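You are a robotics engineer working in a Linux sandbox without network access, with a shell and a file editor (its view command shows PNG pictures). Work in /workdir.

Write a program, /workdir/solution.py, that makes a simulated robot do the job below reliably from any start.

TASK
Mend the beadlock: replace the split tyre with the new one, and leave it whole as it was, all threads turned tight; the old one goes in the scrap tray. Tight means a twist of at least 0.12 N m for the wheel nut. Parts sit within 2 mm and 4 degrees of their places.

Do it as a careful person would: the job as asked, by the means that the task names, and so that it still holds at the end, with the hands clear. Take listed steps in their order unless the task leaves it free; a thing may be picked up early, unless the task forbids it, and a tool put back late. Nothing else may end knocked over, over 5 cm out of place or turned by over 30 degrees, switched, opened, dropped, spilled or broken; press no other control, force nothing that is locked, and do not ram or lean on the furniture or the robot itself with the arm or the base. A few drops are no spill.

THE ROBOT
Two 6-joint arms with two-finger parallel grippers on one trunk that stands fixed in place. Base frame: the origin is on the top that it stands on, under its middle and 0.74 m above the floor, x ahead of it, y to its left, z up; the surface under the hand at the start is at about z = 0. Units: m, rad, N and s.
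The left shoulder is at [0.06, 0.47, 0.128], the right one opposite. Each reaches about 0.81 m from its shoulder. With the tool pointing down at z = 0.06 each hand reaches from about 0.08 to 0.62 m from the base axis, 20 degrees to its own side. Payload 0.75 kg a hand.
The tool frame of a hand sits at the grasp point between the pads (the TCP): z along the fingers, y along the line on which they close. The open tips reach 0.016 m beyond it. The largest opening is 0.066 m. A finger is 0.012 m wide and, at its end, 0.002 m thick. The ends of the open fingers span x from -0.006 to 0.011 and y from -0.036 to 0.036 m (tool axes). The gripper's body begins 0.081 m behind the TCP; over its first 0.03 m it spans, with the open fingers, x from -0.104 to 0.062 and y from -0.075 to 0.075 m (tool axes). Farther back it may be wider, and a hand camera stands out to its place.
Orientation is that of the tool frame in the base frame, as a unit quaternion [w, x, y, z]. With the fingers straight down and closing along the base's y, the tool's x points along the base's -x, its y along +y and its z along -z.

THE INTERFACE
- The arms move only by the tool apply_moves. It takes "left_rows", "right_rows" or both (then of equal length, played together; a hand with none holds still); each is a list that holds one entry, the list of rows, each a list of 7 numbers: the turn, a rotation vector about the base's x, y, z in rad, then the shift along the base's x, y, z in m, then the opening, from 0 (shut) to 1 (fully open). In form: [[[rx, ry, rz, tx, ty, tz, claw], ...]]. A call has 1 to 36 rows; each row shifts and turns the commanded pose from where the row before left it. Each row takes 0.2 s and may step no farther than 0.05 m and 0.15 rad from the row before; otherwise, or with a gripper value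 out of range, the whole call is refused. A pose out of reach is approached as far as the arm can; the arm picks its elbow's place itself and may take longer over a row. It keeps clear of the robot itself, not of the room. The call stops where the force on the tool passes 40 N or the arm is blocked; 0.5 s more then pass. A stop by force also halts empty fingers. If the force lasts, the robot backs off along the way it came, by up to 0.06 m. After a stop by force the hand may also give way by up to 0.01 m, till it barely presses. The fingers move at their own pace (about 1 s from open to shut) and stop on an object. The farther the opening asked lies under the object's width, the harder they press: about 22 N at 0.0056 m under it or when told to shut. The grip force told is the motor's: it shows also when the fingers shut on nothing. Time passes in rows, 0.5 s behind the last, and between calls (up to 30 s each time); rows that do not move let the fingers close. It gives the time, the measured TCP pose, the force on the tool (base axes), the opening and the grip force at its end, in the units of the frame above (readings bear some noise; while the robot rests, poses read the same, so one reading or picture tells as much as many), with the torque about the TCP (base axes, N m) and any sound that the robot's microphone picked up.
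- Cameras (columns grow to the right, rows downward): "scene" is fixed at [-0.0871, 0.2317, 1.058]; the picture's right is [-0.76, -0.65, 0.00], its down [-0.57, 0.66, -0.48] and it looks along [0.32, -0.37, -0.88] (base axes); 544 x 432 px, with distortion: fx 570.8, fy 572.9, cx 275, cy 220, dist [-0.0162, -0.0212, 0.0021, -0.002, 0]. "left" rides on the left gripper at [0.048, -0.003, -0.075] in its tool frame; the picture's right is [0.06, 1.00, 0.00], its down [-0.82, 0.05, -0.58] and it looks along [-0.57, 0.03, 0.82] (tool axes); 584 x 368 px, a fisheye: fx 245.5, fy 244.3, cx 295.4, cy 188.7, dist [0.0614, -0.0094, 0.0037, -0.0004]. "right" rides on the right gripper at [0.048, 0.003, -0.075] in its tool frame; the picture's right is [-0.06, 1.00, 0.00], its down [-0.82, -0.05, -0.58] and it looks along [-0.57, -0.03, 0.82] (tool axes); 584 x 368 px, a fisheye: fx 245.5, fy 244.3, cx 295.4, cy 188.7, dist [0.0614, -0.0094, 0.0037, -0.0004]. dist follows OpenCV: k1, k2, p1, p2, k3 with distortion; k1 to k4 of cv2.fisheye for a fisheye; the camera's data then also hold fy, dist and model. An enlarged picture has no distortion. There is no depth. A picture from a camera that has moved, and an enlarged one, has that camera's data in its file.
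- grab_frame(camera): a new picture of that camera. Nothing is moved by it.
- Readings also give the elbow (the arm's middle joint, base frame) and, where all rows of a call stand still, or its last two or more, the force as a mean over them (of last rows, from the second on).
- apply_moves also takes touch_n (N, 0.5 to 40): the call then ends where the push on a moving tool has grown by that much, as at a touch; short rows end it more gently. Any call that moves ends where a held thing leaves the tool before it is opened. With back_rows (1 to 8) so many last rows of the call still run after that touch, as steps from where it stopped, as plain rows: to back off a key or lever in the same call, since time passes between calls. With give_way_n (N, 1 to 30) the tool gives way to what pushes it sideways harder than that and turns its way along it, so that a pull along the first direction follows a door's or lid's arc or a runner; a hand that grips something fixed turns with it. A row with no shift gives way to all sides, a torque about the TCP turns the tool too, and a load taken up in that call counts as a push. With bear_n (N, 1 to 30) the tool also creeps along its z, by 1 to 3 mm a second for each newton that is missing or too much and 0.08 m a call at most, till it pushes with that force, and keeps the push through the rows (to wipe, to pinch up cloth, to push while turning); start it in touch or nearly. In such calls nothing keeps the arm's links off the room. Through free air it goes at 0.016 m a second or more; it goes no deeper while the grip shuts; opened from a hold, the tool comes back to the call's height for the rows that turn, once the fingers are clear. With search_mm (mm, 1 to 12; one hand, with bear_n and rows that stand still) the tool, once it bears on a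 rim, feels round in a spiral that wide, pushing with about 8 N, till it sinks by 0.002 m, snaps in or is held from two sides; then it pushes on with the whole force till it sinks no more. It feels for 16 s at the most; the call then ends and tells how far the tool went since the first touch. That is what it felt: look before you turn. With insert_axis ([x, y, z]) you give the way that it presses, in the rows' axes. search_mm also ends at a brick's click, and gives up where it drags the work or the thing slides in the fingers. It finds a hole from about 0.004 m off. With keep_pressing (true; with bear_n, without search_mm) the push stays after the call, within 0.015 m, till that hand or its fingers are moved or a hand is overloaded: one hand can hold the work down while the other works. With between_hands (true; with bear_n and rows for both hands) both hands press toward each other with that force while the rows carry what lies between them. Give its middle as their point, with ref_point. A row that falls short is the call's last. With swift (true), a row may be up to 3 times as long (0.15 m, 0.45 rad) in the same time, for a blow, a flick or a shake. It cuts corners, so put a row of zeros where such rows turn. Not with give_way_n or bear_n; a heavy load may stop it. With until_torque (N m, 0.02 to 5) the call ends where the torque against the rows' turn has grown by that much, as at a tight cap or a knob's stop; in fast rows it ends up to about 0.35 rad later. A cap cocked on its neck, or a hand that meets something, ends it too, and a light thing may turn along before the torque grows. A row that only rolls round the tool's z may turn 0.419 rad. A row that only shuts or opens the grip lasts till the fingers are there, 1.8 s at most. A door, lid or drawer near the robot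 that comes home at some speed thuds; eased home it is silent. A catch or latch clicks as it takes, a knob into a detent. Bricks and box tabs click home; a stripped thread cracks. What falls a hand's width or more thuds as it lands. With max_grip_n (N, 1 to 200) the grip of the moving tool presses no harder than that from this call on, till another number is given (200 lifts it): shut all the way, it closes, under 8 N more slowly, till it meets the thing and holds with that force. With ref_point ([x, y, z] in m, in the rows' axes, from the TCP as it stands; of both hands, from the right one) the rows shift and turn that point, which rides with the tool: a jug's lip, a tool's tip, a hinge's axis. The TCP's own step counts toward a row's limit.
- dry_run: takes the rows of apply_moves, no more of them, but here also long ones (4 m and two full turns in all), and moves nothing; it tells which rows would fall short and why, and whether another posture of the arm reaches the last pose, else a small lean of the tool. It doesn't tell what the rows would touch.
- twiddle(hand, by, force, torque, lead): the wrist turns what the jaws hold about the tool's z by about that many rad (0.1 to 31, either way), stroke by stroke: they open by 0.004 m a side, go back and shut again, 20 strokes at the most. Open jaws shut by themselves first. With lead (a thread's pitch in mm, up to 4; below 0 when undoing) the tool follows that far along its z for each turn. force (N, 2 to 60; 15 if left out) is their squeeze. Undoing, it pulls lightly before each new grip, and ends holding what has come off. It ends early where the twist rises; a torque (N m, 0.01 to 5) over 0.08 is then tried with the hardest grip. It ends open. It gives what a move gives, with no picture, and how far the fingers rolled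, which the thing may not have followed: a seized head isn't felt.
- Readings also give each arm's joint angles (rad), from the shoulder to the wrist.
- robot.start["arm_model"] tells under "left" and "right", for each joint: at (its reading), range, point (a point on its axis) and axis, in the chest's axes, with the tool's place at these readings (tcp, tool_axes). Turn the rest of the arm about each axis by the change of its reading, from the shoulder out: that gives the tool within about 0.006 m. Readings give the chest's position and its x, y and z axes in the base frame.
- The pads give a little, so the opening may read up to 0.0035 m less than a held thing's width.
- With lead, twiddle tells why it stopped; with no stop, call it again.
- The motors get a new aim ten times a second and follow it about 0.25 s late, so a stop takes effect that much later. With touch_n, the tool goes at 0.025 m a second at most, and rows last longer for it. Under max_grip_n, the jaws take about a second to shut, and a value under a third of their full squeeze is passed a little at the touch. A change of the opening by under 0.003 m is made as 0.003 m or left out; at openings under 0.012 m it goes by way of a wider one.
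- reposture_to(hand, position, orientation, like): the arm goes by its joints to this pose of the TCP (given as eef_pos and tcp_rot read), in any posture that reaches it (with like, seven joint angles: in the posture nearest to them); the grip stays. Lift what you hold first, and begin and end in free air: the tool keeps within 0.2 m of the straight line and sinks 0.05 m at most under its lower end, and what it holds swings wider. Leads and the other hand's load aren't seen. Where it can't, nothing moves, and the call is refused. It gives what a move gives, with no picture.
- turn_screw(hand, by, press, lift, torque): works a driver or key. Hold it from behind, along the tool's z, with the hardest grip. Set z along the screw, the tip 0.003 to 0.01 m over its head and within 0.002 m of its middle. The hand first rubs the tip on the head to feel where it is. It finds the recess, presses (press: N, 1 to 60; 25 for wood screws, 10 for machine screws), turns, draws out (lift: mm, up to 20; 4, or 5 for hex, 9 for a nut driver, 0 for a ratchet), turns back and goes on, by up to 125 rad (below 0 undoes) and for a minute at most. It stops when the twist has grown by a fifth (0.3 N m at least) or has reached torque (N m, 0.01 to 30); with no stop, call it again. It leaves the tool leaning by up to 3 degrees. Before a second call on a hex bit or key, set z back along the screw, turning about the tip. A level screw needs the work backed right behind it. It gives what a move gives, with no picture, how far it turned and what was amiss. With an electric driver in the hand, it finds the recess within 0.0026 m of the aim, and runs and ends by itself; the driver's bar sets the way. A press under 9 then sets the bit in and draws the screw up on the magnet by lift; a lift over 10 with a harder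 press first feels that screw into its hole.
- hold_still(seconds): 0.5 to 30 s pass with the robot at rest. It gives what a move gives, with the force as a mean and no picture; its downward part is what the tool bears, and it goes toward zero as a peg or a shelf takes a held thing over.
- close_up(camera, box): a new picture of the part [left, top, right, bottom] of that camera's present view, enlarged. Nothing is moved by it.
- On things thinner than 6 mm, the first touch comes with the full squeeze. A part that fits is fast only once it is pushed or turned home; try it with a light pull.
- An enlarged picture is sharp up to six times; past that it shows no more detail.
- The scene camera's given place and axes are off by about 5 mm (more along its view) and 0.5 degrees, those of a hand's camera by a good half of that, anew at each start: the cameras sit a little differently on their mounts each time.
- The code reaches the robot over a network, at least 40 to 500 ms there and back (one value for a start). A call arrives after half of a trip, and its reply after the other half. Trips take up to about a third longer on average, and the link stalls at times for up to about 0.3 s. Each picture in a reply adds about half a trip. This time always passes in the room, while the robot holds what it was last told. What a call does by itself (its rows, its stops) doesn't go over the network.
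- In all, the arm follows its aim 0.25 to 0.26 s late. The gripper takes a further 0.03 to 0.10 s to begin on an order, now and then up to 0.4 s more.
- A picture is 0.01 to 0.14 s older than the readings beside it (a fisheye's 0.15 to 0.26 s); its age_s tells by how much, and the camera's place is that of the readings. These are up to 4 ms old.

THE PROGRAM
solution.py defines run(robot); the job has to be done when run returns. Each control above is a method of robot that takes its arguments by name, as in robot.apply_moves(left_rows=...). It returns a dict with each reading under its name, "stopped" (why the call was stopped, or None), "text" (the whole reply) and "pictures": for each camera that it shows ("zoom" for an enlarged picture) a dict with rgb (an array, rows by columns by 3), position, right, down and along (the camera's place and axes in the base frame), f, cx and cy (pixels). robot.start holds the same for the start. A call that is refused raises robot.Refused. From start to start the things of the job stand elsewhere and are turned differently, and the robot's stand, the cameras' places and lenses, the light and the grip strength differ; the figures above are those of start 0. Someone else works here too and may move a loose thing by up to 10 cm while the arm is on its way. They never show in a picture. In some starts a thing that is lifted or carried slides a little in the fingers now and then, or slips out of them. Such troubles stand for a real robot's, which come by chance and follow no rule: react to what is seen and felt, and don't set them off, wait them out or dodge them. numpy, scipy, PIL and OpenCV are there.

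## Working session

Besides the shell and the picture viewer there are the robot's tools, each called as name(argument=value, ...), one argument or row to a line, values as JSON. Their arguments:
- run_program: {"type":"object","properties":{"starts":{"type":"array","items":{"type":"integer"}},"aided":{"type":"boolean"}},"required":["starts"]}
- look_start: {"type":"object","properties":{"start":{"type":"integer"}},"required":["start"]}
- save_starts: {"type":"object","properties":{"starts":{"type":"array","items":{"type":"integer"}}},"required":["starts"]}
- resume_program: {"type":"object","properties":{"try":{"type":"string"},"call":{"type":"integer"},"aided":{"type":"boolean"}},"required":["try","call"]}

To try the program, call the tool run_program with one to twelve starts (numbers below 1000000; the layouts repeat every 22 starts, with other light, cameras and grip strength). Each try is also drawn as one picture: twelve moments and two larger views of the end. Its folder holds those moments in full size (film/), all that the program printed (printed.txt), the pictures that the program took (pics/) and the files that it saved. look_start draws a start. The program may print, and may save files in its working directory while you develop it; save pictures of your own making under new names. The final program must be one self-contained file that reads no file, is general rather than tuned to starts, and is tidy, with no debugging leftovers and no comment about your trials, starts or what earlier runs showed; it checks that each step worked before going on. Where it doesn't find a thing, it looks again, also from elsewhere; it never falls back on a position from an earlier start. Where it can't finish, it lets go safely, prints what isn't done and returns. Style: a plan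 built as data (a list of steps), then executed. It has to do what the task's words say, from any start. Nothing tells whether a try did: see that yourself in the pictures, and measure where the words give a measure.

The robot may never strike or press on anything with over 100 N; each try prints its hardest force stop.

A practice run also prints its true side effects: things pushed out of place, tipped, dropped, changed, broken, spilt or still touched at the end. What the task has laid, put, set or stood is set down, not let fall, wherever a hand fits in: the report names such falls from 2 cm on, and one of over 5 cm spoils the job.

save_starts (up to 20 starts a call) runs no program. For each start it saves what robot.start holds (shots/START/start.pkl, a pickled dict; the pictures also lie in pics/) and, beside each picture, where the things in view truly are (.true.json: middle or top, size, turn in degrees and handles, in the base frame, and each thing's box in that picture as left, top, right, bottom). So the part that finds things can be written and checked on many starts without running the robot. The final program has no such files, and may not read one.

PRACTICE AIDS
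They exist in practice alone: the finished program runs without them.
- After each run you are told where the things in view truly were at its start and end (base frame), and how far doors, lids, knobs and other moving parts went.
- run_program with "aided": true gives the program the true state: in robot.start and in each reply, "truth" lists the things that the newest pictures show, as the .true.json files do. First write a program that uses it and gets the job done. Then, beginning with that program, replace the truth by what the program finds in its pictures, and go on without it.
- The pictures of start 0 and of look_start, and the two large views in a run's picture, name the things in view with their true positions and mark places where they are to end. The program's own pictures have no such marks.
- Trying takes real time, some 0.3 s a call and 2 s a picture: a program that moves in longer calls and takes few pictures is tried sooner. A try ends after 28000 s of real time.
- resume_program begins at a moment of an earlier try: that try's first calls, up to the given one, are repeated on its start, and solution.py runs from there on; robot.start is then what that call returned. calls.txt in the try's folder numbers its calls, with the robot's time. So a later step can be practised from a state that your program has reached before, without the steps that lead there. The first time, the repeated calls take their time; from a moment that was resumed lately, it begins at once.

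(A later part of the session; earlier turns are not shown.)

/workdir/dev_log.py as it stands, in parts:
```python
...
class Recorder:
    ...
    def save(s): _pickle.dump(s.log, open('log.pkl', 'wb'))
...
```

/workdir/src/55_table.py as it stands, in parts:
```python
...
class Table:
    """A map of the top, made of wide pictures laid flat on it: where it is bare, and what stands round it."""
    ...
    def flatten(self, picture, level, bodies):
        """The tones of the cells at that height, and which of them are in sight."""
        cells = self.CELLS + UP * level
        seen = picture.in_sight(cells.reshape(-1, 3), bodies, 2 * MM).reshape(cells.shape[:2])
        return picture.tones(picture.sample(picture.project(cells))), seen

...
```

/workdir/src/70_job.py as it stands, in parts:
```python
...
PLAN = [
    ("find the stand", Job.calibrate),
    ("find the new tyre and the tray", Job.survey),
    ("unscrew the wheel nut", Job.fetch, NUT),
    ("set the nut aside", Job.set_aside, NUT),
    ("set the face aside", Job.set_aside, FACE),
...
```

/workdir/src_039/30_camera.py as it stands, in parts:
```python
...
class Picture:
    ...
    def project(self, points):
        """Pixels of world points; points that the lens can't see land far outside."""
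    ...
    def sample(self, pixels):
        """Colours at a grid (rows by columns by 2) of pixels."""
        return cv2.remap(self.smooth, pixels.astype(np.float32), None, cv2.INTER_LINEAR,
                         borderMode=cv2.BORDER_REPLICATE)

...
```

View /workdir/runs/048_start216/film.png

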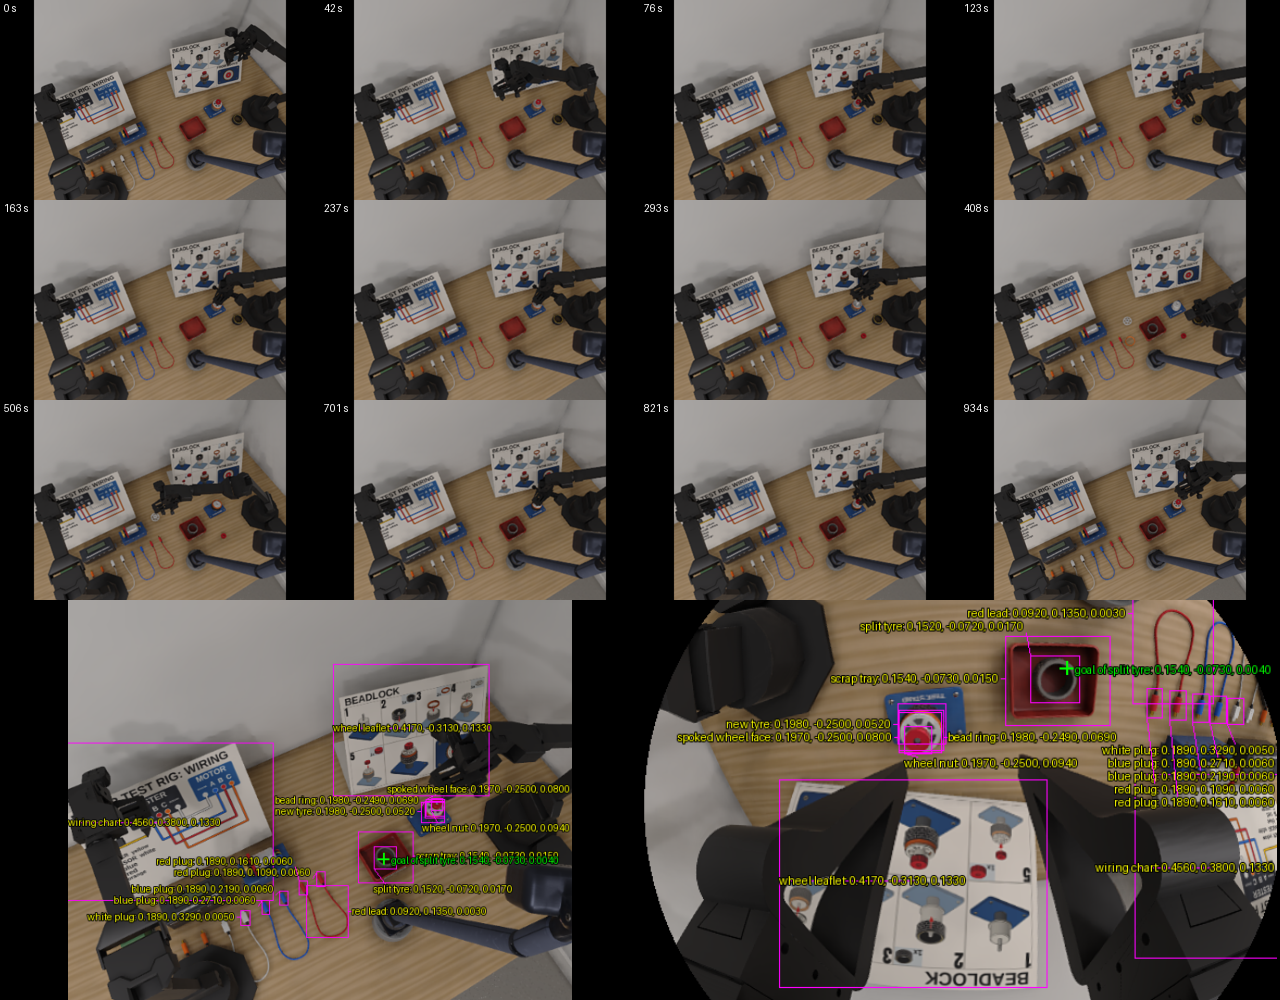

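```bash
cd /workdir && ls runs/048_start222 && ls runs/048_start222/pics | wc -l && sed -n 100,150p runs/048_start222/calls.txt | cut -c1-170; cat src/55_table.py
```

```text
calls.txt
film
film.png
pics
printed.txt
solution.py
232
100 274.1 s apply_moves
101 274.5 s close_up
102 276.6 s apply_moves
103 278.5 s apply_moves
104 280.4 s apply_moves
105 282.3 s apply_moves
106 283.8 s apply_moves
107 291.9 s apply_moves
108 292.3 s close_up
109 294.6 s apply_moves
110 294.9 s close_up
111 297.7 s apply_moves
112 298.1 s close_up
113 298.7 s close_up
114 307.8 s apply_moves
115 309.1 s apply_moves
116 309.5 s grab_frame
117 314.3 s apply_moves
118 314.9 s grab_frame
119 319.5 s apply_moves
120 319.9 s grab_frame
121 324.6 s apply_moves
122 324.9 s grab_frame
123 328.6 s apply_moves
124 329.0 s close_up
125 333.0 s apply_moves
126 333.4 s grab_frame
127 334.1 s close_up
128 336.9 s apply_moves
129 339.3 s apply_moves
130 341.4 s apply_moves
131 344.0 s apply_moves
132 344.4 s dry_run
133 345.6 s apply_moves
134 347.7 s apply_moves
135 348.0 s close_up
136 348.6 s dry_run
137 349.9 s apply_moves
138 353.6 s apply_moves
139 354.0 s close_up
140 357.1 s apply_moves
141 358.9 s apply_moves
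142 360.8 s apply_moves
143 362.7 s apply_moves
144 363.0 s close_up
145 364.5 s apply_moves
146 367.6 s apply_moves
147 367.9 s close_up
148 372.4 s apply_moves
149 372.8 s grab_frame
150 373.6 s close_up


# ---------------------------------------------------------------- the table

class Table:
    """A map of the top, made of wide pictures laid flat on it: where it is bare, and what stands round it."""
    CELL = 2 * MM
    CELLS = np.stack(np.meshgrid(np.arange(-0.02, 0.54, CELL), np.arange(-0.74, 0.14, CELL), 0.0), axis=-1)[:, :, 0]
    LEAFLET_WIDTH, LEAFLET_HEIGHT, LEAFLET_SLOPE = 0.43, 0.265, 0.366

    def __init__(self):
        self.bare = np.zeros(self.CELLS.shape[:2], bool)
        self.leaflet_foot, self.leaflet_known = np.full(len(self.CELLS), np.inf), False
        self.wall = NEAREST_WALL

    @classmethod
    def cell_at(cls, spot):
        index = np.round((spot - cls.CELLS[0, 0])[..., 1::-1] / cls.CELL).clip(0, np.subtract(cls.CELLS.shape[:2], 1))
        return tuple(np.moveaxis(index.astype(int), -1, 0))

    def in_front(self, spots):
        """Which spots lie on this side of the leaflet and the wall."""
        foot = minimum_filter1d(self.leaflet_foot, 15)[self.cell_at(spots)[0]]
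        return (spots[..., 0] < foot - 2 * MM) & (spots[..., 1] > self.wall + 2 * MM)

    def flatten(self, picture, level, bodies):
        """The tones of the cells at that height, and which of them are in sight."""
        cells = self.CELLS + UP * level
        seen = picture.in_sight(cells.reshape(-1, 3), bodies, 2 * MM).reshape(cells.shape[:2])
        return picture.tones(picture.sample(picture.project(cells))), seen

    @staticmethod
    def patches(mask, operation, size):
        mask = cv2.morphologyEx(mask.astype(np.uint8), operation, np.ones((size, size), np.uint8))
        return cv2.findContours(mask, cv2.RETR_EXTERNAL, cv2.CHAIN_APPROX_SIMPLE)[0]

    def update(self, picture, bodies):
        tones, seen = self.flatten(picture, 0, bodies)
        wood = cv2.medianBlur((likeness("wood", tones) > 0.5).astype(np.uint8), 3)
        self.bare = np.where(seen, wood > 0, self.bare)
        self.wall = self.CELLS[self.bare.sum(axis=1) > 25, 0, 1].min(initial=self.wall)
        if not self.leaflet_known:
            self.trace_leaflet(tones, seen & (self.CELLS[..., 1] > self.wall + 10 * MM))

    def trace_leaflet(self, tones, seen):
        paper = np.zeros(seen.shape, np.uint8)
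        for patch in self.patches((likeness("white", tones) > 0.5) & seen, cv2.MORPH_OPEN, 3):
            if max(cv2.minAreaRect(patch)[1]) * self.CELL > 0.13:
                cv2.fillConvexPoly(paper, cv2.convexHull(patch), 1)
        self.leaflet_foot = np.minimum(self.leaflet_foot, np.where(paper, self.CELLS[..., 0], np.inf).min(axis=1))

    def complete_leaflet(self):
        """Straighten the traced foot, and draw it out as far as the leaflet may reach unseen."""
        foot, ys, self.leaflet_known = self.leaflet_foot, self.CELLS[:, 0, 1], True
        if np.isfinite(foot).any():
            lines = [slope * ys + np.min(foot - slope * ys) for slope in np.arange(-0.4, 0.4, 0.005)]
            line = max(lines, key=lambda line: np.sum(foot < line + 6 * MM))
            first, last = ys[foot < line + 6 * MM][[0, -1]]
            hidden = ~self.bare[self.cell_at(np.c_[line + 14 * MM, ys, 0 * ys])]
            possible = hidden & (ys > last - self.LEAFLET_WIDTH) & (ys < first + self.LEAFLET_WIDTH)
            self.leaflet_foot = np.where(possible | ((ys >= first) & (ys <= last)), line, np.inf)

    def surround(self):
        """Points on the leaflet's slanting face and on the wall."""
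        rows, heights = np.flatnonzero(np.isfinite(self.leaflet_foot))[::4], np.linspace(0, self.LEAFLET_HEIGHT, 23)
        leaflet = [(self.leaflet_foot[row] + self.LEAFLET_SLOPE * z, self.CELLS[row, 0, 1], z)
                   for row in rows for z in heights]
        return np.array(leaflet + [(x, self.wall, z) for x in self.CELLS[0, ::12, 0] for z in heights[::2]])

    def candidates(self, picture, thing, bodies=(), leeway=0.5):
        """The patches of the thing's colour and size in front of the leaflet, as (doubt, pose), the likeliest first."""
        tones, seen = self.flatten(picture, thing.level, bodies)
        seen &= self.in_front(self.CELLS)
        found = []
        for patch in self.patches((likeness(thing.colour, tones) > 0.5) & seen, cv2.MORPH_CLOSE, 5):
            middle, sides, angle = cv2.minAreaRect(patch)
            misfit = norm(np.log((np.sort(sides) + 1) * self.CELL / thing.size))
            turn = wrap(angle * DEG + (sides[0] > sides[1]) * np.pi / 2, np.pi)
            spot = self.CELLS[0, 0] + np.r_[middle, 0] * self.CELL
            if misfit < leeway:
                found.append((misfit + norm(spot[:2] - picture.pose[:2, 3]), frame(spot, (0, 0, turn))))
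        return sorted(found, key=itemgetter(0))

    def room(self):
        """For each cell, how far the top is known to be bare all round it."""
        return cv2.distanceTransform(np.pad(self.bare, 1).astype(np.uint8), cv2.DIST_L2, 5)[1:-1, 1:-1] * self.CELL
```

```bash
cd /workdir && ls runs/048_start222/pics | head -70 | tr '\n' ' '; cat mont.py | head -30
```

```text
000_left.json 000_left.png 000_right.json 000_right.png 000_scene.json 000_scene.png 002_right.json 002_right.png 003_zoom.json 003_zoom.png 006_right.json 006_right.png 008_zoom.json 008_zoom.png 009_right.json 009_right.png 011_zoom.json 011_zoom.png 014_zoom.json 014_zoom.png 016_zoom.json 016_zoom.png 019_zoom.json 019_zoom.png 021_zoom.json 021_zoom.png 024_zoom.json 024_zoom.png 027_zoom.json 027_zoom.png 030_right.json 030_right.png 032_right.json 032_right.png 035_right.json 035_right.png 039_right.json 039_right.png 045_zoom.json 045_zoom.png 050_zoom.json 050_zoom.png 053_zoom.json 053_zoom.png 065_zoom.json 065_zoom.png 077_zoom.json 077_zoom.png 084_zoom.json 084_zoom.png 095_zoom.json 095_zoom.png 106_zoom.json 106_zoom.png 116_zoom.json 116_zoom.png 125_zoom.json 125_zoom.png 127_zoom.json 127_zoom.png 130_zoom.json 130_zoom.png 139_zoom.json 139_zoom.png 141_zoom.json 141_zoom.png 143_zoom.json 143_zoom.png 144_zoom.json 144_zoom.png import sys
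from PIL import Image, ImageDraw
out=sys.argv[1]; cols=int(sys.argv[2]); fs=sys.argv[3:]
ims=[Image.open(f).convert('RGB') for f in fs]
w=max(i.width for i in ims); h=max(i.height for i in ims)
rows=(len(ims)+cols-1)//cols
W=Image.new('RGB',(w*cols,h*rows))
for k,(im,f) in enumerate(zip(ims,fs)):
    ImageDraw.Draw(im).text((4,4),f.split('/')[-1],fill=(0,255,0),font_size=16)
    W.paste(im,((k%cols)*w,(k//cols)*h))
if W.width>2000:
    W=W.resize((2000,int(W.height*2000/W.width)),Image.LANCZOS)
W.save(out)
```

```bash
cd /workdir && ls runs/048_start222/pics/*_right.png | tr '\n' ' '; F=$(ls runs/048_start222/pics/*_right.png | sed -n '7,14p'); python3 mont.py tmp/m222.png 3 $F
```

```text
runs/048_start222/pics/000_right.png runs/048_start222/pics/002_right.png runs/048_start222/pics/006_right.png runs/048_start222/pics/009_right.png runs/048_start222/pics/030_right.png runs/048_start222/pics/032_right.png runs/048_start222/pics/035_right.png runs/048_start222/pics/039_right.png runs/048_start222/pics/148_right.png runs/048_start222/pics/150_right.png runs/048_start222/pics/152_right.png runs/048_start222/pics/155_right.png runs/048_start222/pics/159_right.png runs/048_start222/pics/184_right.png runs/048_start222/pics/218_right.png 
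```

View /workdir/tmp/m222.png

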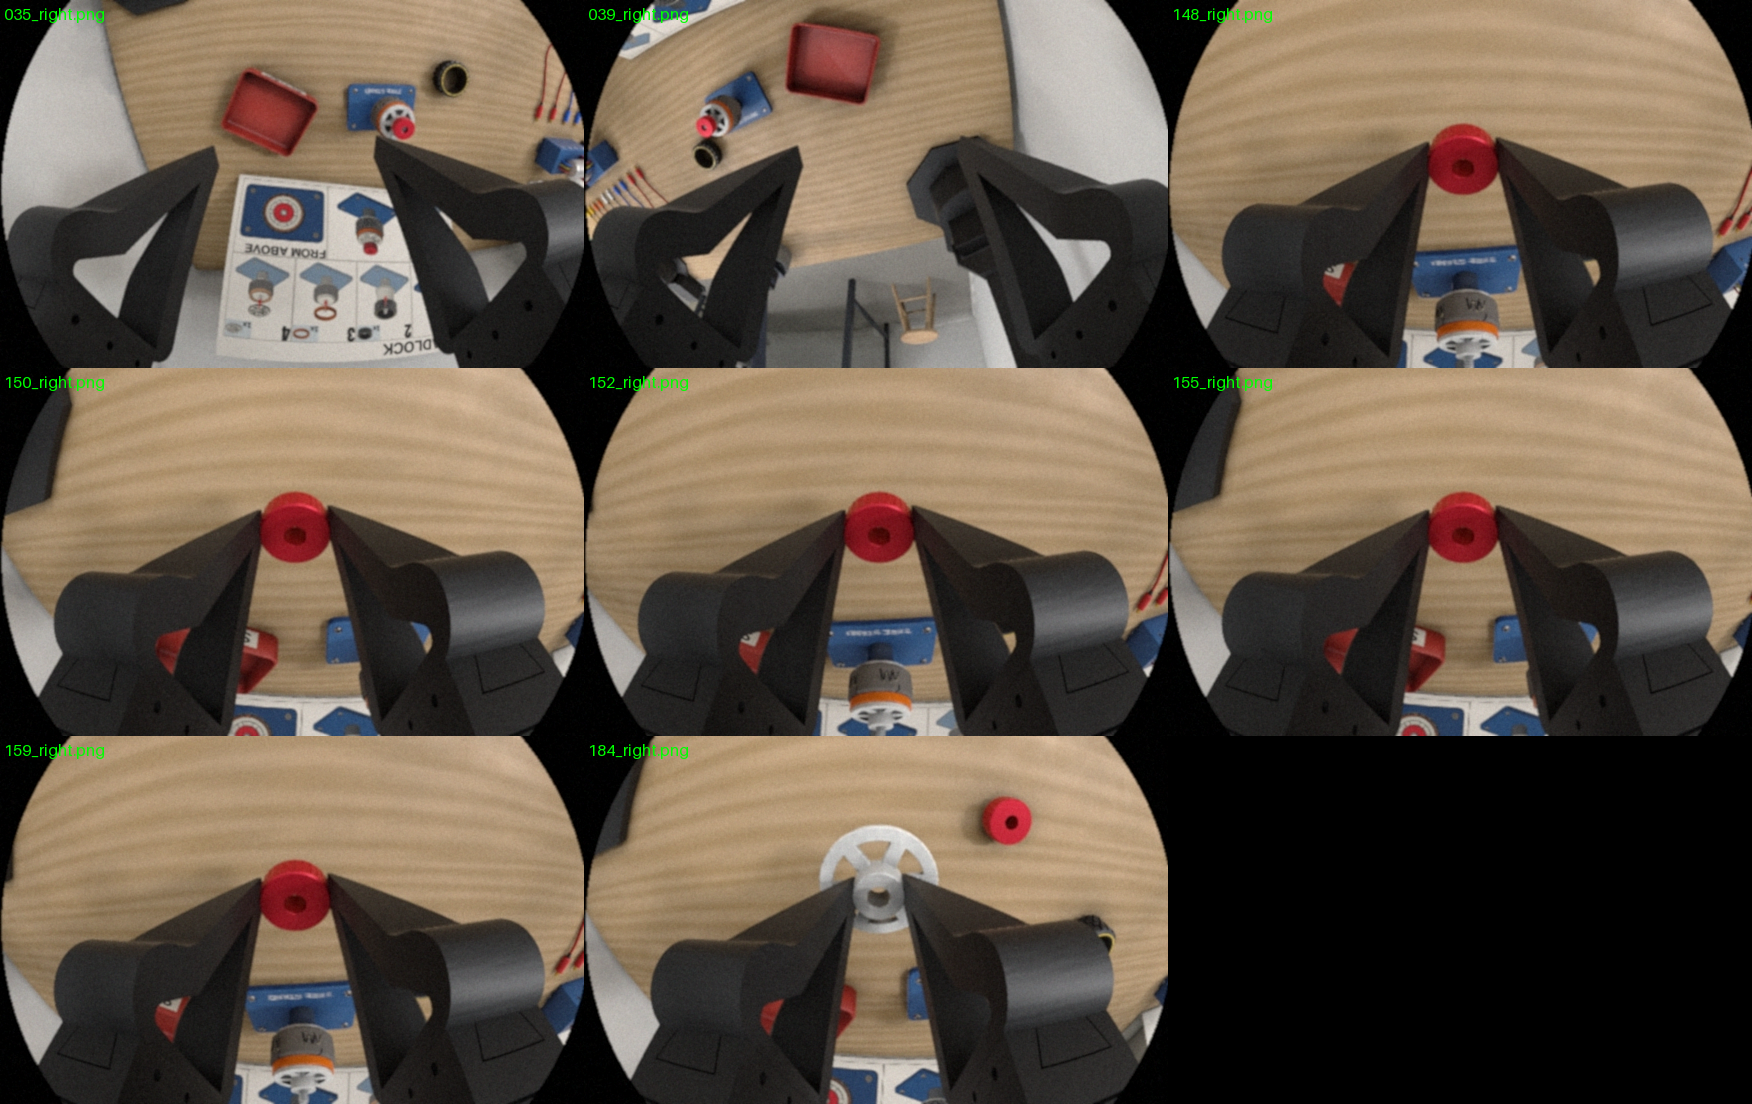

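```bash
cd /workdir && cp solution.py tmp/solution_048.py && cat build.sh && cat dev_log.py | head -120 && cat mapview.py && cat src/60_eye.py && sed -n 1,158p src/50_things.py
```

```text
#!/bin/bash
# dev build: all sources + optional extras + recorder
cat src/[0-8]*.py > solution.py; echo >> solution.py; cat "$@" dev_log.py >> solution.py; python3 -m py_compile solution.py && echo built


# ---- development only: record every call
import pickle as _pickle, time as _time, sys as _sys, traceback as _tb, copy as _copy
np.set_printoptions(precision=4, suppress=True, linewidth=220)
class Recorder:
    def __init__(s, robot):
        s._r = robot; s.start = robot.start; s.Refused = robot.Refused; s.log = [('start', {}, robot.start)]; s.last_truth = robot.start.get('truth'); s.t = robot.start['time']; s.calls = 0
    def __getattr__(s, name):
        fn = getattr(s._r, name)
        def call(**kw):
            r = fn(**kw); s.calls += 1; s.t = r.get('time', s.t); s.last_truth = r.get('truth', s.last_truth)
            k = dict(r)
            if k.get('pictures'): k['pictures'] = {n: dict(p, rgb=cv2.imencode('.png', p['rgb'])[1]) for n, p in k['pictures'].items()}
            s.log.append((name, kw, k))
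            if r.get('stopped'): print('   !! call', s.calls, 'stopped:', r['stopped'])
            if r.get('sound'): print('   !! call', s.calls, 'sound:', r['sound'])
            return r
        return call
    def note(s, tag, **kw): s.log.append(('note', dict(tag=tag, **kw), {}))
    def save(s): _pickle.dump(s.log, open('log.pkl', 'wb'))
    def truth(s, name):
        for th in s.last_truth or []:
            if th['name'].endswith(name) and 'centre' in th: return th
    def n(s): return s.calls
_THINGS = lambda: {t.name: t for t in (NUT, FACE, RING, NEW_TYRE, OLD_TYRE, STAND, TRAY, POST, ARM_FOOT)}
def _state(job):
    a, e = job.arm, job.eye
    d = {k: v for k, v in job.__dict__.items() if k not in ('arm', 'eye', 'table', 'picture', 'places', 'held')}
    return _copy.deepcopy(dict(job=d, places={t.name: p for t, p in job.places.items()}, held=job.held and job.held.name, table=job.table.__dict__,
        arm={k: v for k, v in a.__dict__.items() if k not in ('robot', 'chain', 'reply')}, eye={k: v for k, v in e.__dict__.items() if k not in ('robot', 'arm', 'wide')}))
def _spy(rec):
    g = globals(); adopt, fit0, attempt0, turn0 = Eye.adopt, fit_shape, attempt, Job.turn_nut
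    def adopt1(self, data):
        p = adopt(self, data); rec.note('pic', n=rec.calls, pose=p.pose, tool=p.tool, width=p.width, cast=p.cast, joints=p.joints); rec.last_stand = None; return p
    def fit1(picture, thing, guess, doubt, reach, bodies=()):
        f = fit0(picture, thing, guess, doubt, reach, bodies)
        name = 'whole' if thing is WHOLE_WHEEL else thing.name
        rec.note('fit', n=rec.calls, pose=picture.pose, tool=picture.tool, thing=name, guess=guess, doubt=doubt, reach=reach, bodies=[(t.name, p) for t, p in bodies], fit=f.pose, count=f.count, share=f.share)
        if thing is STAND: rec.last_stand = f; rec.stand = guess; return f
        line = '  %4d %-10s n%3d %.2f at %s d%s tilt %.1f' % (rec.calls, name[:10], f.count, f.share, (f.pose[:3, 3] / MM).round(1), (offset(guess, f.pose)[:3] / MM).round(1), lean(f.pose) / DEG)
        if picture.tool is not None: line += ' hand %s w%.1f' % (((inverse(picture.tool) @ f.pose)[:3, 3] / MM).round(1), picture.width / MM)
        s = rec.last_stand
        if s is not None: line += ' | fix %.2f rel %s' % (s.share, ((f.pose[:3, 3] - rec.stand[:3, 3]) / MM).round(1))
        t = rec.truth(name)
        if t: line += ' | true %s y%s t%s' % ((np.array(t['centre']) / MM - (0, 0, thing.height / 2 / MM)).round(0), t.get('yaw'), t.get('tilt'))
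        print('  ' + ' '.join(line.split()).replace('[ ', '[').replace(' ]', ']')); return f
    def attempt1(job, title, *a):
        print('==', title, 'call', rec.calls, 't %.0f' % rec.t); rec.note('step', title=title, n=rec.calls, state=_state(job)); return attempt0(job, title, *a)
    def turn1(self, turn):
        t = turn0(self, turn); print('       turn %.2f q6 %.2f lag %.4f T %.2f w %.1f F %s' % (turn, self.arm.q[5], self.arm.aim[5] - self.arm.q[5], t, self.arm.width / MM, self.arm.reply['right_force'])); return t
    Eye.adopt, g['fit_shape'], g['attempt'], Job.turn_nut = adopt1, fit1, attempt1, turn1
def _resume(rec):
    now = rec.start; rec.start = SAVED['start']; rec.note('origin', start=SAVED['start']); st = SAVED['state']; init = Job.__init__
    def init1(job, robot):
        init(job, robot); T = _THINGS(); job.__dict__.update(st['job']); job.places = {T[n]: p for n, p in st['places'].items()}; job.held = T.get(st['held'])
        job.table.__dict__.update(st['table']); job.arm.__dict__.update(st['arm']); job.eye.__dict__.update(st['eye'])
    Job.__init__ = init1; rec.calls = SAVED['n']
    if SAVED["title"] in [p[0] for p in PLAN]: PLAN[:] = PLAN[[p[0] for p in PLAN].index(SAVED["title"]):]
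_run = globals().get('experiment', run)
def run(robot):
    rec = Recorder(robot); out = _sys.stdout; f = open('out.txt', 'w', buffering=1); _sys.stdout = f; _spy(rec)
    if 'SAVED' in globals(): _resume(rec)
    t0 = _time.process_time()
    try: _run(rec)
    except Exception: _tb.print_exc(file=f); _tb.print_exc(file=out)
    finally:
        print('cpu %.0f s' % (_time.process_time() - t0)); _sys.stdout = out; f.close(); rec.save()
        print('\n'.join(l.rstrip()[:160] for l in open('out.txt') if not l.startswith(('  ', '==')) or l.startswith('   !!')))
# python3 mapview.py "step" RUN...
from devview import *
import sys
def job_at(run,title):
    log=load(run); st=[kw for nm,kw,r in log if nm=='note' and kw['tag']=='step' and title in kw['title']][0]['state']
    start=log[0][2]; o=[kw for nm,kw,r in log if nm=='note' and kw['tag']=='origin']
    job=Job(Fake(o[0]['start'] if o else start)); job.__dict__.update(st['job']); job.places={THINGS[n]:p for n,p in st['places'].items()}; job.held=THINGS.get(st['held'])
    job.table.__dict__.update(st['table']); job.arm.__dict__.update(st['arm']); job.eye.__dict__.update(st['eye']); return job
def px(p): return tuple(((np.array(p[:2])-Table.CELLS[0,0,:2])/Table.CELL).round().astype(int).tolist())
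def mapim(job):
    im=np.zeros((*job.table.bare.shape,3),np.uint8); im[job.table.bare]=(150,120,70); room=job.table.room(); im[room>42*MM]=(90,170,70)
    for r,x in enumerate(job.table.leaflet_foot):
        if np.isfinite(x): im[r,int((x+0.02)/0.002)]=(255,0,255)
    for t,p in job.places.items(): cv2.circle(im,px(p[:3,3]),int(t.radius/Table.CELL),(255,255,255),1)
    return im
if __name__=='__main__':
    sheet([cv2.resize(mapim(job_at(r,sys.argv[1]))[::-1],None,fx=1.2,fy=1.2) for r in sys.argv[2:]],6,labels=[r.split('start')[1] for r in sys.argv[2:]])


# ---------------------------------------------------------------- the hand camera

class Eye:
    """The right hand's camera. It calibrates its mount and the arm's joints on the tyre stand."""

    def __init__(self, robot, arm):
        self.robot, self.arm = robot, arm
        self.wide = Picture(robot.start["pictures"]["right"])
        self.mount = self.told_mount = inverse(arm.pose) @ self.wide.pose
        self.zero, self.cast = np.zeros(6), np.zeros(3)
        self.sightings, self.fingertips = [], []

    def adopt(self, data):
        arm, picture = self.arm, Picture(data)
        arm.zero = self.zero
        arm.q = picture.joints = arm.chain.solve(picture.pose @ inverse(self.told_mount), arm.q)
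        picture.tool, picture.width = arm.pose, arm.width
        picture.pose, picture.cast = arm.pose @ self.mount, self.cast
        return picture

    def frame(self):
        return self.adopt(self.robot.grab_frame(camera="right")["pictures"]["right"])

    def zoom(self, points, margin=8):
        """An enlarged picture that holds these world points."""
        self.wide.pose = self.arm.pose @ self.mount
        size = np.array(self.wide.rgb.shape[1::-1])
        pixels = np.clip(self.wide.project(points), 0, size)
        low, high = pixels.min(axis=0), pixels.max(axis=0)
        half = np.clip((high - low).max() / 2 + margin, 45, 140)
        middle = np.clip((low + high) / 2, half, size - half)
        box = [int(v) for v in np.r_[middle - half, middle + half]]
        return self.adopt(self.robot.close_up(camera="right", box=box)["pictures"]["zoom"])

    def learn_wood(self):
        """Take the commonest colour under the camera as the wooden top's."""
        picture = self.frame()
        cells = Table.CELLS[::3, ::3]
        tones = picture.tones(picture.sample(picture.project(cells)))
        seen = picture.in_sight(cells.reshape(-1, 3)).reshape(cells.shape[:2])
        near = seen & (norm(cells - picture.tool[:3, 3]) < 0.37)
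        self.cast = self.cast + np.median(tones[:, near], axis=1)

    def sight_fingers(self):
        """Note where the camera sees the middle between the open fingertips."""
        tool, fingers = self.arm.pose, Fingers(self.arm.width)
        picture = self.zoom(apply(tool, np.concatenate([edges.points for edges in fingers.edges(None)])), 15)
        picture.tool = None
        fit = fit_shape(picture, fingers, tool, (3, 3, 3, 0.3, 0.3, 0.3), 8 * MM)
        if fit.share > 0.7:
            self.fingertips.append(apply(inverse(picture.pose) @ fit.pose, TIPS))

    def sight_stand(self, picture, seen):
        """Add a sighting of the stand and refit joints and mount; returns the stand's pose."""
        self.sightings.append((picture.joints, inverse(picture.pose) @ seen))
        spread = np.r_[np.array([1.2, 1, 1, 3, 3, 4]) * DEG, [2.5 * MM] * 3, [0.25 * DEG] * 3, 1, 1, 1]
        hub = frame((0, 0, 70 * MM))

        def unpack(x):
            return x[:6], self.told_mount @ frame(x[6:9], x[9:12]), frame((x[12], x[13], 0), (0, 0, x[14]))

        def misses(x):
            zero, mount, stand = unpack(x)
            errors = [offset(stand @ hub, self.arm.chain.pose(q + zero) @ mount @ relative @ hub)
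                      for q, relative in self.sightings]
            tips = [(apply(mount, point) - TIPS) / (0.4 * MM) for point in self.fingertips]
            return np.r_[np.ravel(errors / np.repeat([0.7 * MM, 0.12 * DEG], 3)), np.ravel(tips), x / spread]

        start = np.r_[self.zero, np.zeros(6), seen[:2, 3], turn_of(seen)]
        self.zero, self.mount, stand = unpack(least_squares(misses, start, x_scale=np.minimum(spread, 0.02)).x)
        self.arm.zero = self.zero
        return stand

    def take_fix(self, picture, stand, bodies):
        """Correct the hand's pose, till the next picture, by where this one shows the stand's plate."""
        fit = fit_shape(picture, STAND, stand, (1, 1, 1, 0.08, 0.08, 0.3), 4 * MM, bodies)
        if fit:
            picture.tool = stand @ inverse(fit.pose) @ picture.tool
            picture.pose = picture.tool @ self.mount
            self.arm.zero = self.arm.chain.solve(picture.tool, self.arm.q + self.zero) - self.arm.q


# ---------------------------------------------------------------- the things (sizes in mm)

class Thing:
    """A thing's bulk as tubes (inner and outer radius, foot, top), and its look from above."""

    def __init__(self, name, tubes, colour=None, size=None, level=None):
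        self.name, self.tubes, self.colour = name, np.array(tubes, float).reshape(-1, 4) * MM, colour
        self.radius, self.height = self.tubes[:, [1, 3]].max(axis=0, initial=0)
        self.size = np.array(size) * MM if size else np.full(2, 2 * self.radius)
        self.level = level * MM if level else self.height / 2

    def hides(self, pose, points, eye, margin):
        """Which points the thing hides from the eye."""
        points, eye = apply(inverse(pose), points), apply(inverse(pose), eye)
        ray = eye - points
        rise = np.where(np.abs(ray[:, 2]) > 1e-9, ray[:, 2], 1e-9)
        nearest = -(points[:, :2] * ray[:, :2]).sum(axis=1) / ((ray[:, :2] ** 2).sum(axis=1) + 1e-12)
        covered = np.zeros(len(points), bool)
        for inner, outer, foot, top in self.tubes:
            ends = np.clip((np.array([[foot + 0.3 * MM], [top - 0.3 * MM]]) - points[:, 2]) / rise, 0, 1)
            enter, leave = ends.min(axis=0), ends.max(axis=0)
            radii = [norm(points[:, :2] + ray[:, :2] * t[:, None]) for t in (enter, leave, nearest.clip(enter, leave))]
            covered |= (leave > enter) & (radii[2] < outer + margin) & (np.maximum(*radii[:2]) > inner - margin)
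        return covered

    def cloud(self):
        """Points on the thing's outside."""
        return np.concatenate([around(24) * outer + UP * z for _, outer, foot, top in self.tubes
                               for z in np.linspace(foot, top, int((top - foot) / 0.012) + 2)])


class Part(Thing):
    """A part of the wheel.

    On the stand its foot lies at `seat`; it starts onto the drum or stud at `entry`, if lined up
    within `play`. The fingers take it with their tips `tips` over its foot and with its axis `inset`
    toward the camera, where the pads are; they then read `width`. Its `waist` is where it is widest.
    """

    def __init__(self, name, tubes, colour, rims, seat, entry, play, tips, inset, width):
        super().__init__(name, tubes, colour)
        self.rims, self.reversible = rims, len(tubes) == 1
        self.level = self.tubes[self.tubes[:, 1].argmax(), 2:].mean()
        self.waist = frame(UP * self.level)
        self.seat, self.entry, self.play = np.array([seat, entry, play]) * MM
        self.tips, self.inset, self.width = np.array([tips, inset, width]) * MM
        self.opening = opening_for(self.width)

    def edges(self, eye):
        return [rim(eye, *spec) for spec in self.rims]

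    def lowest(self, waist):
        return apply(waist, self.cloud() - UP * self.level)[:, 2].min()

    def off_upright(self, pose):
        return lean(pose) if self.reversible else tilt(pose)

    def grasping(self, spot, yaw):
        """The hand's pose for taking the part that stands on the spot."""
        return hand_down(spot + TIPS + UP * self.tips, yaw) @ frame((-self.inset, 0, 0))


NUT = Part("wheel nut", [(4.3, 9, 0, 4), (4.3, 14, 4, 14.5)], "red",
           [([(14.05, 4), (14.05, 14.1)], "red"), ([(4.36, 14.5)], "red", "any", 0.5, -1)],
           seat=87, entry=98.7, play=0.7, tips=2, inset=1, width=26.7)
FACE = Part("wheel face", [(18.6, 24.4, 0, 4), (4.5, 10, 0, 14)], "white",
            [([(24.3, 0), (24.45, 4)], "white"), ([(9.95, 14)], "white grey", "any", 0.3),
             ([(4.45, 14)], "white grey", "any", 0.3, -1)],
            seat=73, entry=98.7, play=0.7, tips=6, inset=3, width=18.6)
RING = Part("bead ring", [(21.9, 26, 0.7, 8)], "orange",
            [([(26.05, 0.7), (26.05, 7.3)], "orange"), ([(21.85, 1.2), (21.85, 6.8)], "orange", None, 1, -1)],
            seat=65, entry=70.5, play=0.8, tips=1.8, inset=3.5, width=50.5)
NEW_TYRE = Part("new tyre", [(22.3, 28.5, 0, 26)], "black yellow",
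                [([(24.8, 26)], "yellow"), ([(23.55, 26)], "yellow", None, 1, -1)],
                seat=39, entry=70.5, play=0.8, tips=12, inset=2.5, width=56.1)
OLD_TYRE = Part("split tyre", [(22.3, 28.3, 0, 26)], "grey",
                [([(28.3, 2.2), (28.3, 23.8)], "grey", "-grey"), ([(22.3, 25.2)], "grey", "any", 0.5, -1)],
                seat=39, entry=70.5, play=0.8, tips=12, inset=2.5, width=56.1)


class Stand(Thing):
    """The tyre stand, known by its blue plate; `whole` adds the edges of the wheel as it is found."""

    def __init__(self, whole=False):
        wheel = [(0, 28.3, 41, 63), (0, 26, 65, 73), (0, 24.4, 73, 77), (0, 14, 91, 101.5)]
        super().__init__("tyre stand", [(0, 12, 8, 36), (0, 25, 36, 39), (0, 21, 39, 70.5), (0, 4, 70.5, 98.7)]
                         + wheel * whole, "blue", (76, 110), 4)
        self.whole = whole

    def edges(self, eye):
        groups = border(eye, (37.9, 55), [(0, 0), (0, 7.3)], "blue", "wood")
        groups += [rim(eye, [(3.9, 8)], "-blue", "blue", 0.4, centre=np.array([x, y, 0]) * MM)
                   for x in (-28.25, 28.25) for y in (-45.35, 45.35)]
        if self.whole:
            groups += [rim(eye, [(r, z + part.seat / MM) for r, z in part.rims[0][0]], part.colour)
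                       for part in (RING, FACE, NUT)]
        return groups

    def cloud(self):
        corners = [(x, y, 0.008) for x in (-0.038, 0, 0.038) for y in np.linspace(-0.055, 0.055, 7)]
        return np.r_[super().cloud(), corners]


class Tray(Thing):
    FLOOR = 4 * MM
    HULL = half_spaces([(1, 0, -0.107, 46.9), (-1, 0, -0.107, 46.9), (0, 1, -0.107, 56.9), (0, -1, -0.107, 56.9),
                        (0, 0, 1, 29), (0, 0, -1, 1)])

    def __init__(self):
        super().__init__("scrap tray", [], "red", (100, 120), 18)
        self.radius, self.height = 78 * MM, 30 * MM

    def edges(self, eye):
        return border(eye, (50, 60), [(-3, 1), (0, 29)], "red", "wood")

    def hides(self, pose, points, eye, margin):
        return behind(self.HULL, apply(inverse(pose), points), apply(inverse(pose), eye), margin)

    def cloud(self):
        along = np.linspace(-1, 1, 13)
        return np.array([(*(self.size / 2 * p), self.height) for t in along for s in (-1, 1) for p in ((t, s), (s, t))])


class Fingers(Thing):
    """The outline of the open fingers' ends, in the tool's frame."""
    LINES = [((8.96, 3.25, 14.55), (13.34, 15.03, -9.45), (1, 0, 0)),
             ((7.5, -0.1, 16), (0, -0.1, 16), (0, -1, 0)),
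             ((-1.42, 0.08, 14.55), (-10.34, 2.62, -9.45), (-1, 0, 0))]

    def __init__(self, width):
        super().__init__("fingers", [])
        self.width = width

    def edges(self, eye):
        lines = [np.array(line) * MM * (1, side, 1) + np.outer((1, 1, 0), (0, side * self.width / 2, 0))
                 for line in self.LINES for side in (1, -1)]
        return [Edges(np.linspace(start, end, 16), outward / MM, "black", along=(end - start) / norm(end - start))
                for start, end, outward in lines]


STAND, WHOLE_WHEEL, TRAY = Stand(), Stand(whole=True), Tray()
POST = Thing("post", [(0, 58, 0, 20), (0, 45, 20, 400)])
ARM_FOOT = Thing("arm's foot", [(0, 116, 0, 30), (0, 62, 30, 190)])
LOOKALIKES = {NUT: [TRAY], FACE: [STAND, OLD_TYRE], RING: [],
              NEW_TYRE: [OLD_TYRE, POST, ARM_FOOT], OLD_TYRE: [STAND, FACE, POST, ARM_FOOT]}


def spoke_angle(picture, pose, bodies):
    """Which way the face's six spokes point, to a sixth of a turn."""
    ways = around(180)
    points = apply(pose, ways * 16.5 * MM + UP * 4 * MM)
    seen = picture.in_sight(points, bodies) & ~FACE.hides(pose, points, picture.pose[:3, 3], 0)
    red, blue, light = picture.tones(picture.sample(picture.project(points[seen])[None])[0])
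    whiteness = light + np.minimum(blue - red, 0.5)
    wave = np.exp(6j * (np.arctan2(ways[seen, 1], ways[seen, 0]) + turn_of(pose)))
    return np.angle((whiteness - whiteness.mean()) @ wave) / 6
```

```bash
cd /workdir && cat > tmp/dump_map.py <<'EOF'

_update0 = Table.update
_maps = [0]
def _update1(self, picture, bodies):
    tones, seen = self.flatten(picture, 0, bodies)
    _update0(self, picture, bodies)
    _maps[0] += 1
    flat = picture.sample(picture.project(self.CELLS)).astype(np.uint8)
    a = flat.copy(); a[~seen] = (a[~seen] * 0.5 + (0, 0, 110)).astype(np.uint8)
    b = np.zeros_like(flat); b[self.bare] = (150, 120, 70); b[seen & ~self.bare] = (255, 0, 0)
    cv2.imwrite('map_%02d.png' % _maps[0], cv2.resize(np.hstack([a, b])[::-1, :, ::-1], None, fx=2, fy=2, interpolation=cv2.INTER_NEAREST))
Table.update = _update1
PLAN[:] = PLAN[:5]
EOF
./build.sh tmp/dump_map.py
```

```text
built
```

run_program(
  starts=[222],
  aided=true,
)

```text
start 222: the program ran to its end; ended at 383 s after 159 calls; force stops 0; side effects: none; picture: runs/049_start222/film.png
truly, at the start (base frame, m): new tyre middle [0.293, -0.037, 0.013], turned -173.0 degrees; bead ring middle [0.347, -0.15, 0.069], turned -90.0 degrees; spoked wheel face middle [0.347, -0.15, 0.08], turned -90.0 degrees; wheel nut middle [0.347, -0.15, 0.094], turned -90.0 degrees; split tyre middle [0.347, -0.15, 0.052], turned -90.0 degrees; scrap tray top [0.345, -0.325, 0.004], turned -121.0 degrees; white plug middle [0.339, 0.429, 0.005], turned -90.0 degrees; blue plug middle [0.339, 0.371, 0.006], turned -90.0 degrees; scrap tray middle [0.345, -0.325, 0.015], turned -121.0 degrees; blue lead middle [0.242, 0.345, 0.003]; blue plug middle [0.339, 0.319, 0.006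], turned -90.0 degrees; red plug middle [0.339, 0.261, 0.006], turned -90.0 degrees; wiring chart middle [0.606, 0.48, 0.133], turned -90.0 degrees; red lead middle [0.242, 0.235, 0.003]; red plug middle [0.339, 0.209, 0.006], turned -90.0 degrees; wheel leaflet middle [0.59, -0.204, 0.133], turned -101.0 degrees
truly, at the end (base frame, m): new tyre middle [0.293, -0.037, 0.013], turned -173.0 degrees; bead ring middle [0.347, -0.15, 0.069], turned -90.0 degrees; spoked wheel face middle [0.205, -0.222, 0.007], turned -90.0 degrees; wheel nut middle [0.187, -0.141, 0.008], turned -100.0 degrees; split tyre middle [0.347, -0.15, 0.052], turned -90.0 degrees; scrap tray top [0.345, -0.325, 0.004], turned -121.0 degrees; white plug middle [0.339, 0.429, 0.005], turned -90.0 degrees; blue plug middle [0.339, 0.371, 0.006], turned -90.0 degrees; blue lead middle [0.242, 0.345, 0.003]; blue plug middle [0.339, 0.319, 0.006], turned -90.0 degrees; scrap tray middle [0.345, -0.325, 0.015], turned -121.0 degrees; red plug middle [0.339, 0.261, 0.006], turned -90.0 degrees; wiring chart middle [0.606, 0.48, 0.133], turned -90.0 degrees; red lead middle [0.242, 0.235, 0.003]; red plug middle [0.339, 0.209, 0.006], turned -90.0 degrees
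The beadlock is mended.
cpu 10 s
```

```bash
cd /workdir && ls runs/049_start222/map_* && python3 - <<'EOF'
from PIL import Image
import glob
fs=sorted(glob.glob('/workdir/runs/049_start222/map_*.png'))
ims=[Image.open(f) for f in fs]
print(ims[0].size)
sel=ims[-4:]
w,h=sel[0].size
W=Image.new('RGB',(w*2,600*2))
for k,im in enumerate(sel): W.paste(im.crop((0,0,w,600)),((k%2)*w,(k//2)*600))
W=W.resize((2000,int(W.height*2000/W.width))); W.save('/workdir/tmp/maps.png')
EOF
grep -v "turn " runs/049_start222/out.txt | tail -22 | cut -c1-170
```

```text
runs/049_start222/map_01.png
runs/049_start222/map_02.png
runs/049_start222/map_03.png
runs/049_start222/map_04.png
runs/049_start222/map_05.png
runs/049_start222/map_06.png
runs/049_start222/map_07.png
(1120, 880)
  101 wheel nut n 57 1.00 at [343.6 -144.5 94.9] d[0.1 -0.1 0.] tilt 0.9 hand [-1.5 0.1 17.7] w26.5 | fix 0.86 rel [0.6 0.1 94.9] | true [347. -150. 94.] y166.0 t0
  105 wheel nut n 69 0.97 at [343.1 -144.5 94.4] d[-0.5 0. -0.5] tilt 0.9 hand [-0.4 -2.7 18.8] w44.4 | fix 0.90 rel [0.1 0.1 94.4] | true [347. -150. 94.] y166.0 t0
  112 wheel nut n 48 0.90 at [344.8 -144.7 99.7] d[1.7 -0.1 5.3] tilt 1.0 hand [-0.6 0. 17.8] w26.5 | fix 0.87 rel [1.8 -0. 99.7] | true [348. -150. 100.] y100.0 t2
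  114 wheel nut n 50 0.90 at [347. -142.2 105.2] d[2.2 2.4 5.5] tilt 1.2 hand [-0.7 0.1 17.8] w26.5 | fix 0.89 rel [4. 2.4 105.2] | true [351. -148. 105.] y100.0 t2
  116 wheel nut n 53 0.96 at [348.8 -141. 126.2] d[0.3 0. 0.2] tilt 2.5 hand [-0.4 0.1 17.6] w26.5 | fix 0.88 rel [5.8 3.6 126.2] | true [352. -147. 126.] y100.0 t3
== set the nut aside call 116 t 305
  117 wheel nut n 52 0.94 at [348.8 -140.9 126.2] d[-0. 0. -0.] tilt 2.7 hand [-0.4 0. 17.6] w26.5 | fix 0.83 rel [5.8 3.7 126.2] | true [352. -147. 126.] y100.0 t3
  121 wheel nut n 55 0.98 at [180.4 -136.7 55.4] d[-0.1 -0. 0.2] tilt 1.3 hand [-0.3 -0. 17.4] w26.5 | true [185. -140. 55.] y-100.0 t0
  129 wheel nut n 68 0.95 at [181.9 -137.1 0.9] d[1.9 2.9 0.9] tilt 0.6 hand [-1.2 1. 77.5] w44.4 | true [187. -141. 1.] y-100.0 t0
  129 nut's bore n 24 1.00 at [181.8 -137.1 1.] d[-0. 0. -1.9] tilt 0.6 hand [-1.2 1. 77.4] w44.4
== set the face aside call 129 t 331
  133 wheel face n100 0.99 at [342.7 -144.6 73.6] d[-0.3 0. 0.6] tilt 0.1 hand [-0.9 4.5 68.9] w36.3 | fix 0.86 rel [-0.3 0. 73.6] | true [347. -150. 73.] y-90.0 t0
  138 wheel face n 78 0.98 at [342.4 -145. 73.5] d[-0.3 -0.4 -0.] tilt 0.0 hand [4.2 -1.9 20.4] w36.3 | fix 0.90 rel [-0.6 -0.4 73.5] | true [347. -150. 73.] y-90.0 t0
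  142 wheel face n 78 0.98 at [342.4 -145.1 73.5] d[0.1 -0.1 -0.] tilt 0.1 hand [3.3 0.9 21.9] w36.3 | fix 0.89 rel [-0.6 -0.4 73.5] | true [347. -150. 73.] y-90.0 t0
  144 wheel face n 78 0.98 at [342.4 -145.1 73.6] d[-0. 0. 0.] tilt 0.1 hand [3.3 -0.5 21.9] w36.3 | fix 0.90 rel [-0.6 -0.4 73.6] | true [347. -150. 73.] y-90.0 t0
  147 wheel face n 73 0.76 at [342.2 -142.5 123.4] d[0.2 0. 0.5] tilt 0.3 hand [2.6 0. 21.9] w18.4 | fix 0.92 rel [-0.8 2.1 123.4] | true [346. -148. 123.] y-90.0 t1
  150 wheel face n 79 0.92 at [196.4 -218.9 49.9] d[0.1 0. -1.6] tilt 0.3 hand [2.5 0. 23.6] w18.4 | true [200. -223. 50.] y-91.0 t0
  158 wheel face n120 0.93 at [201.3 -218.6 -0.1] d[1.3 1.4 -0.1] tilt 0.1 hand [-3.3 2.4 74.9] w35.4 | true [205. -222. 0.] y-90.0 t0
== put away what is held call 158 t 378
== take the hand clear call 158 t 378
The beadlock is mended.
cpu 10 s
```

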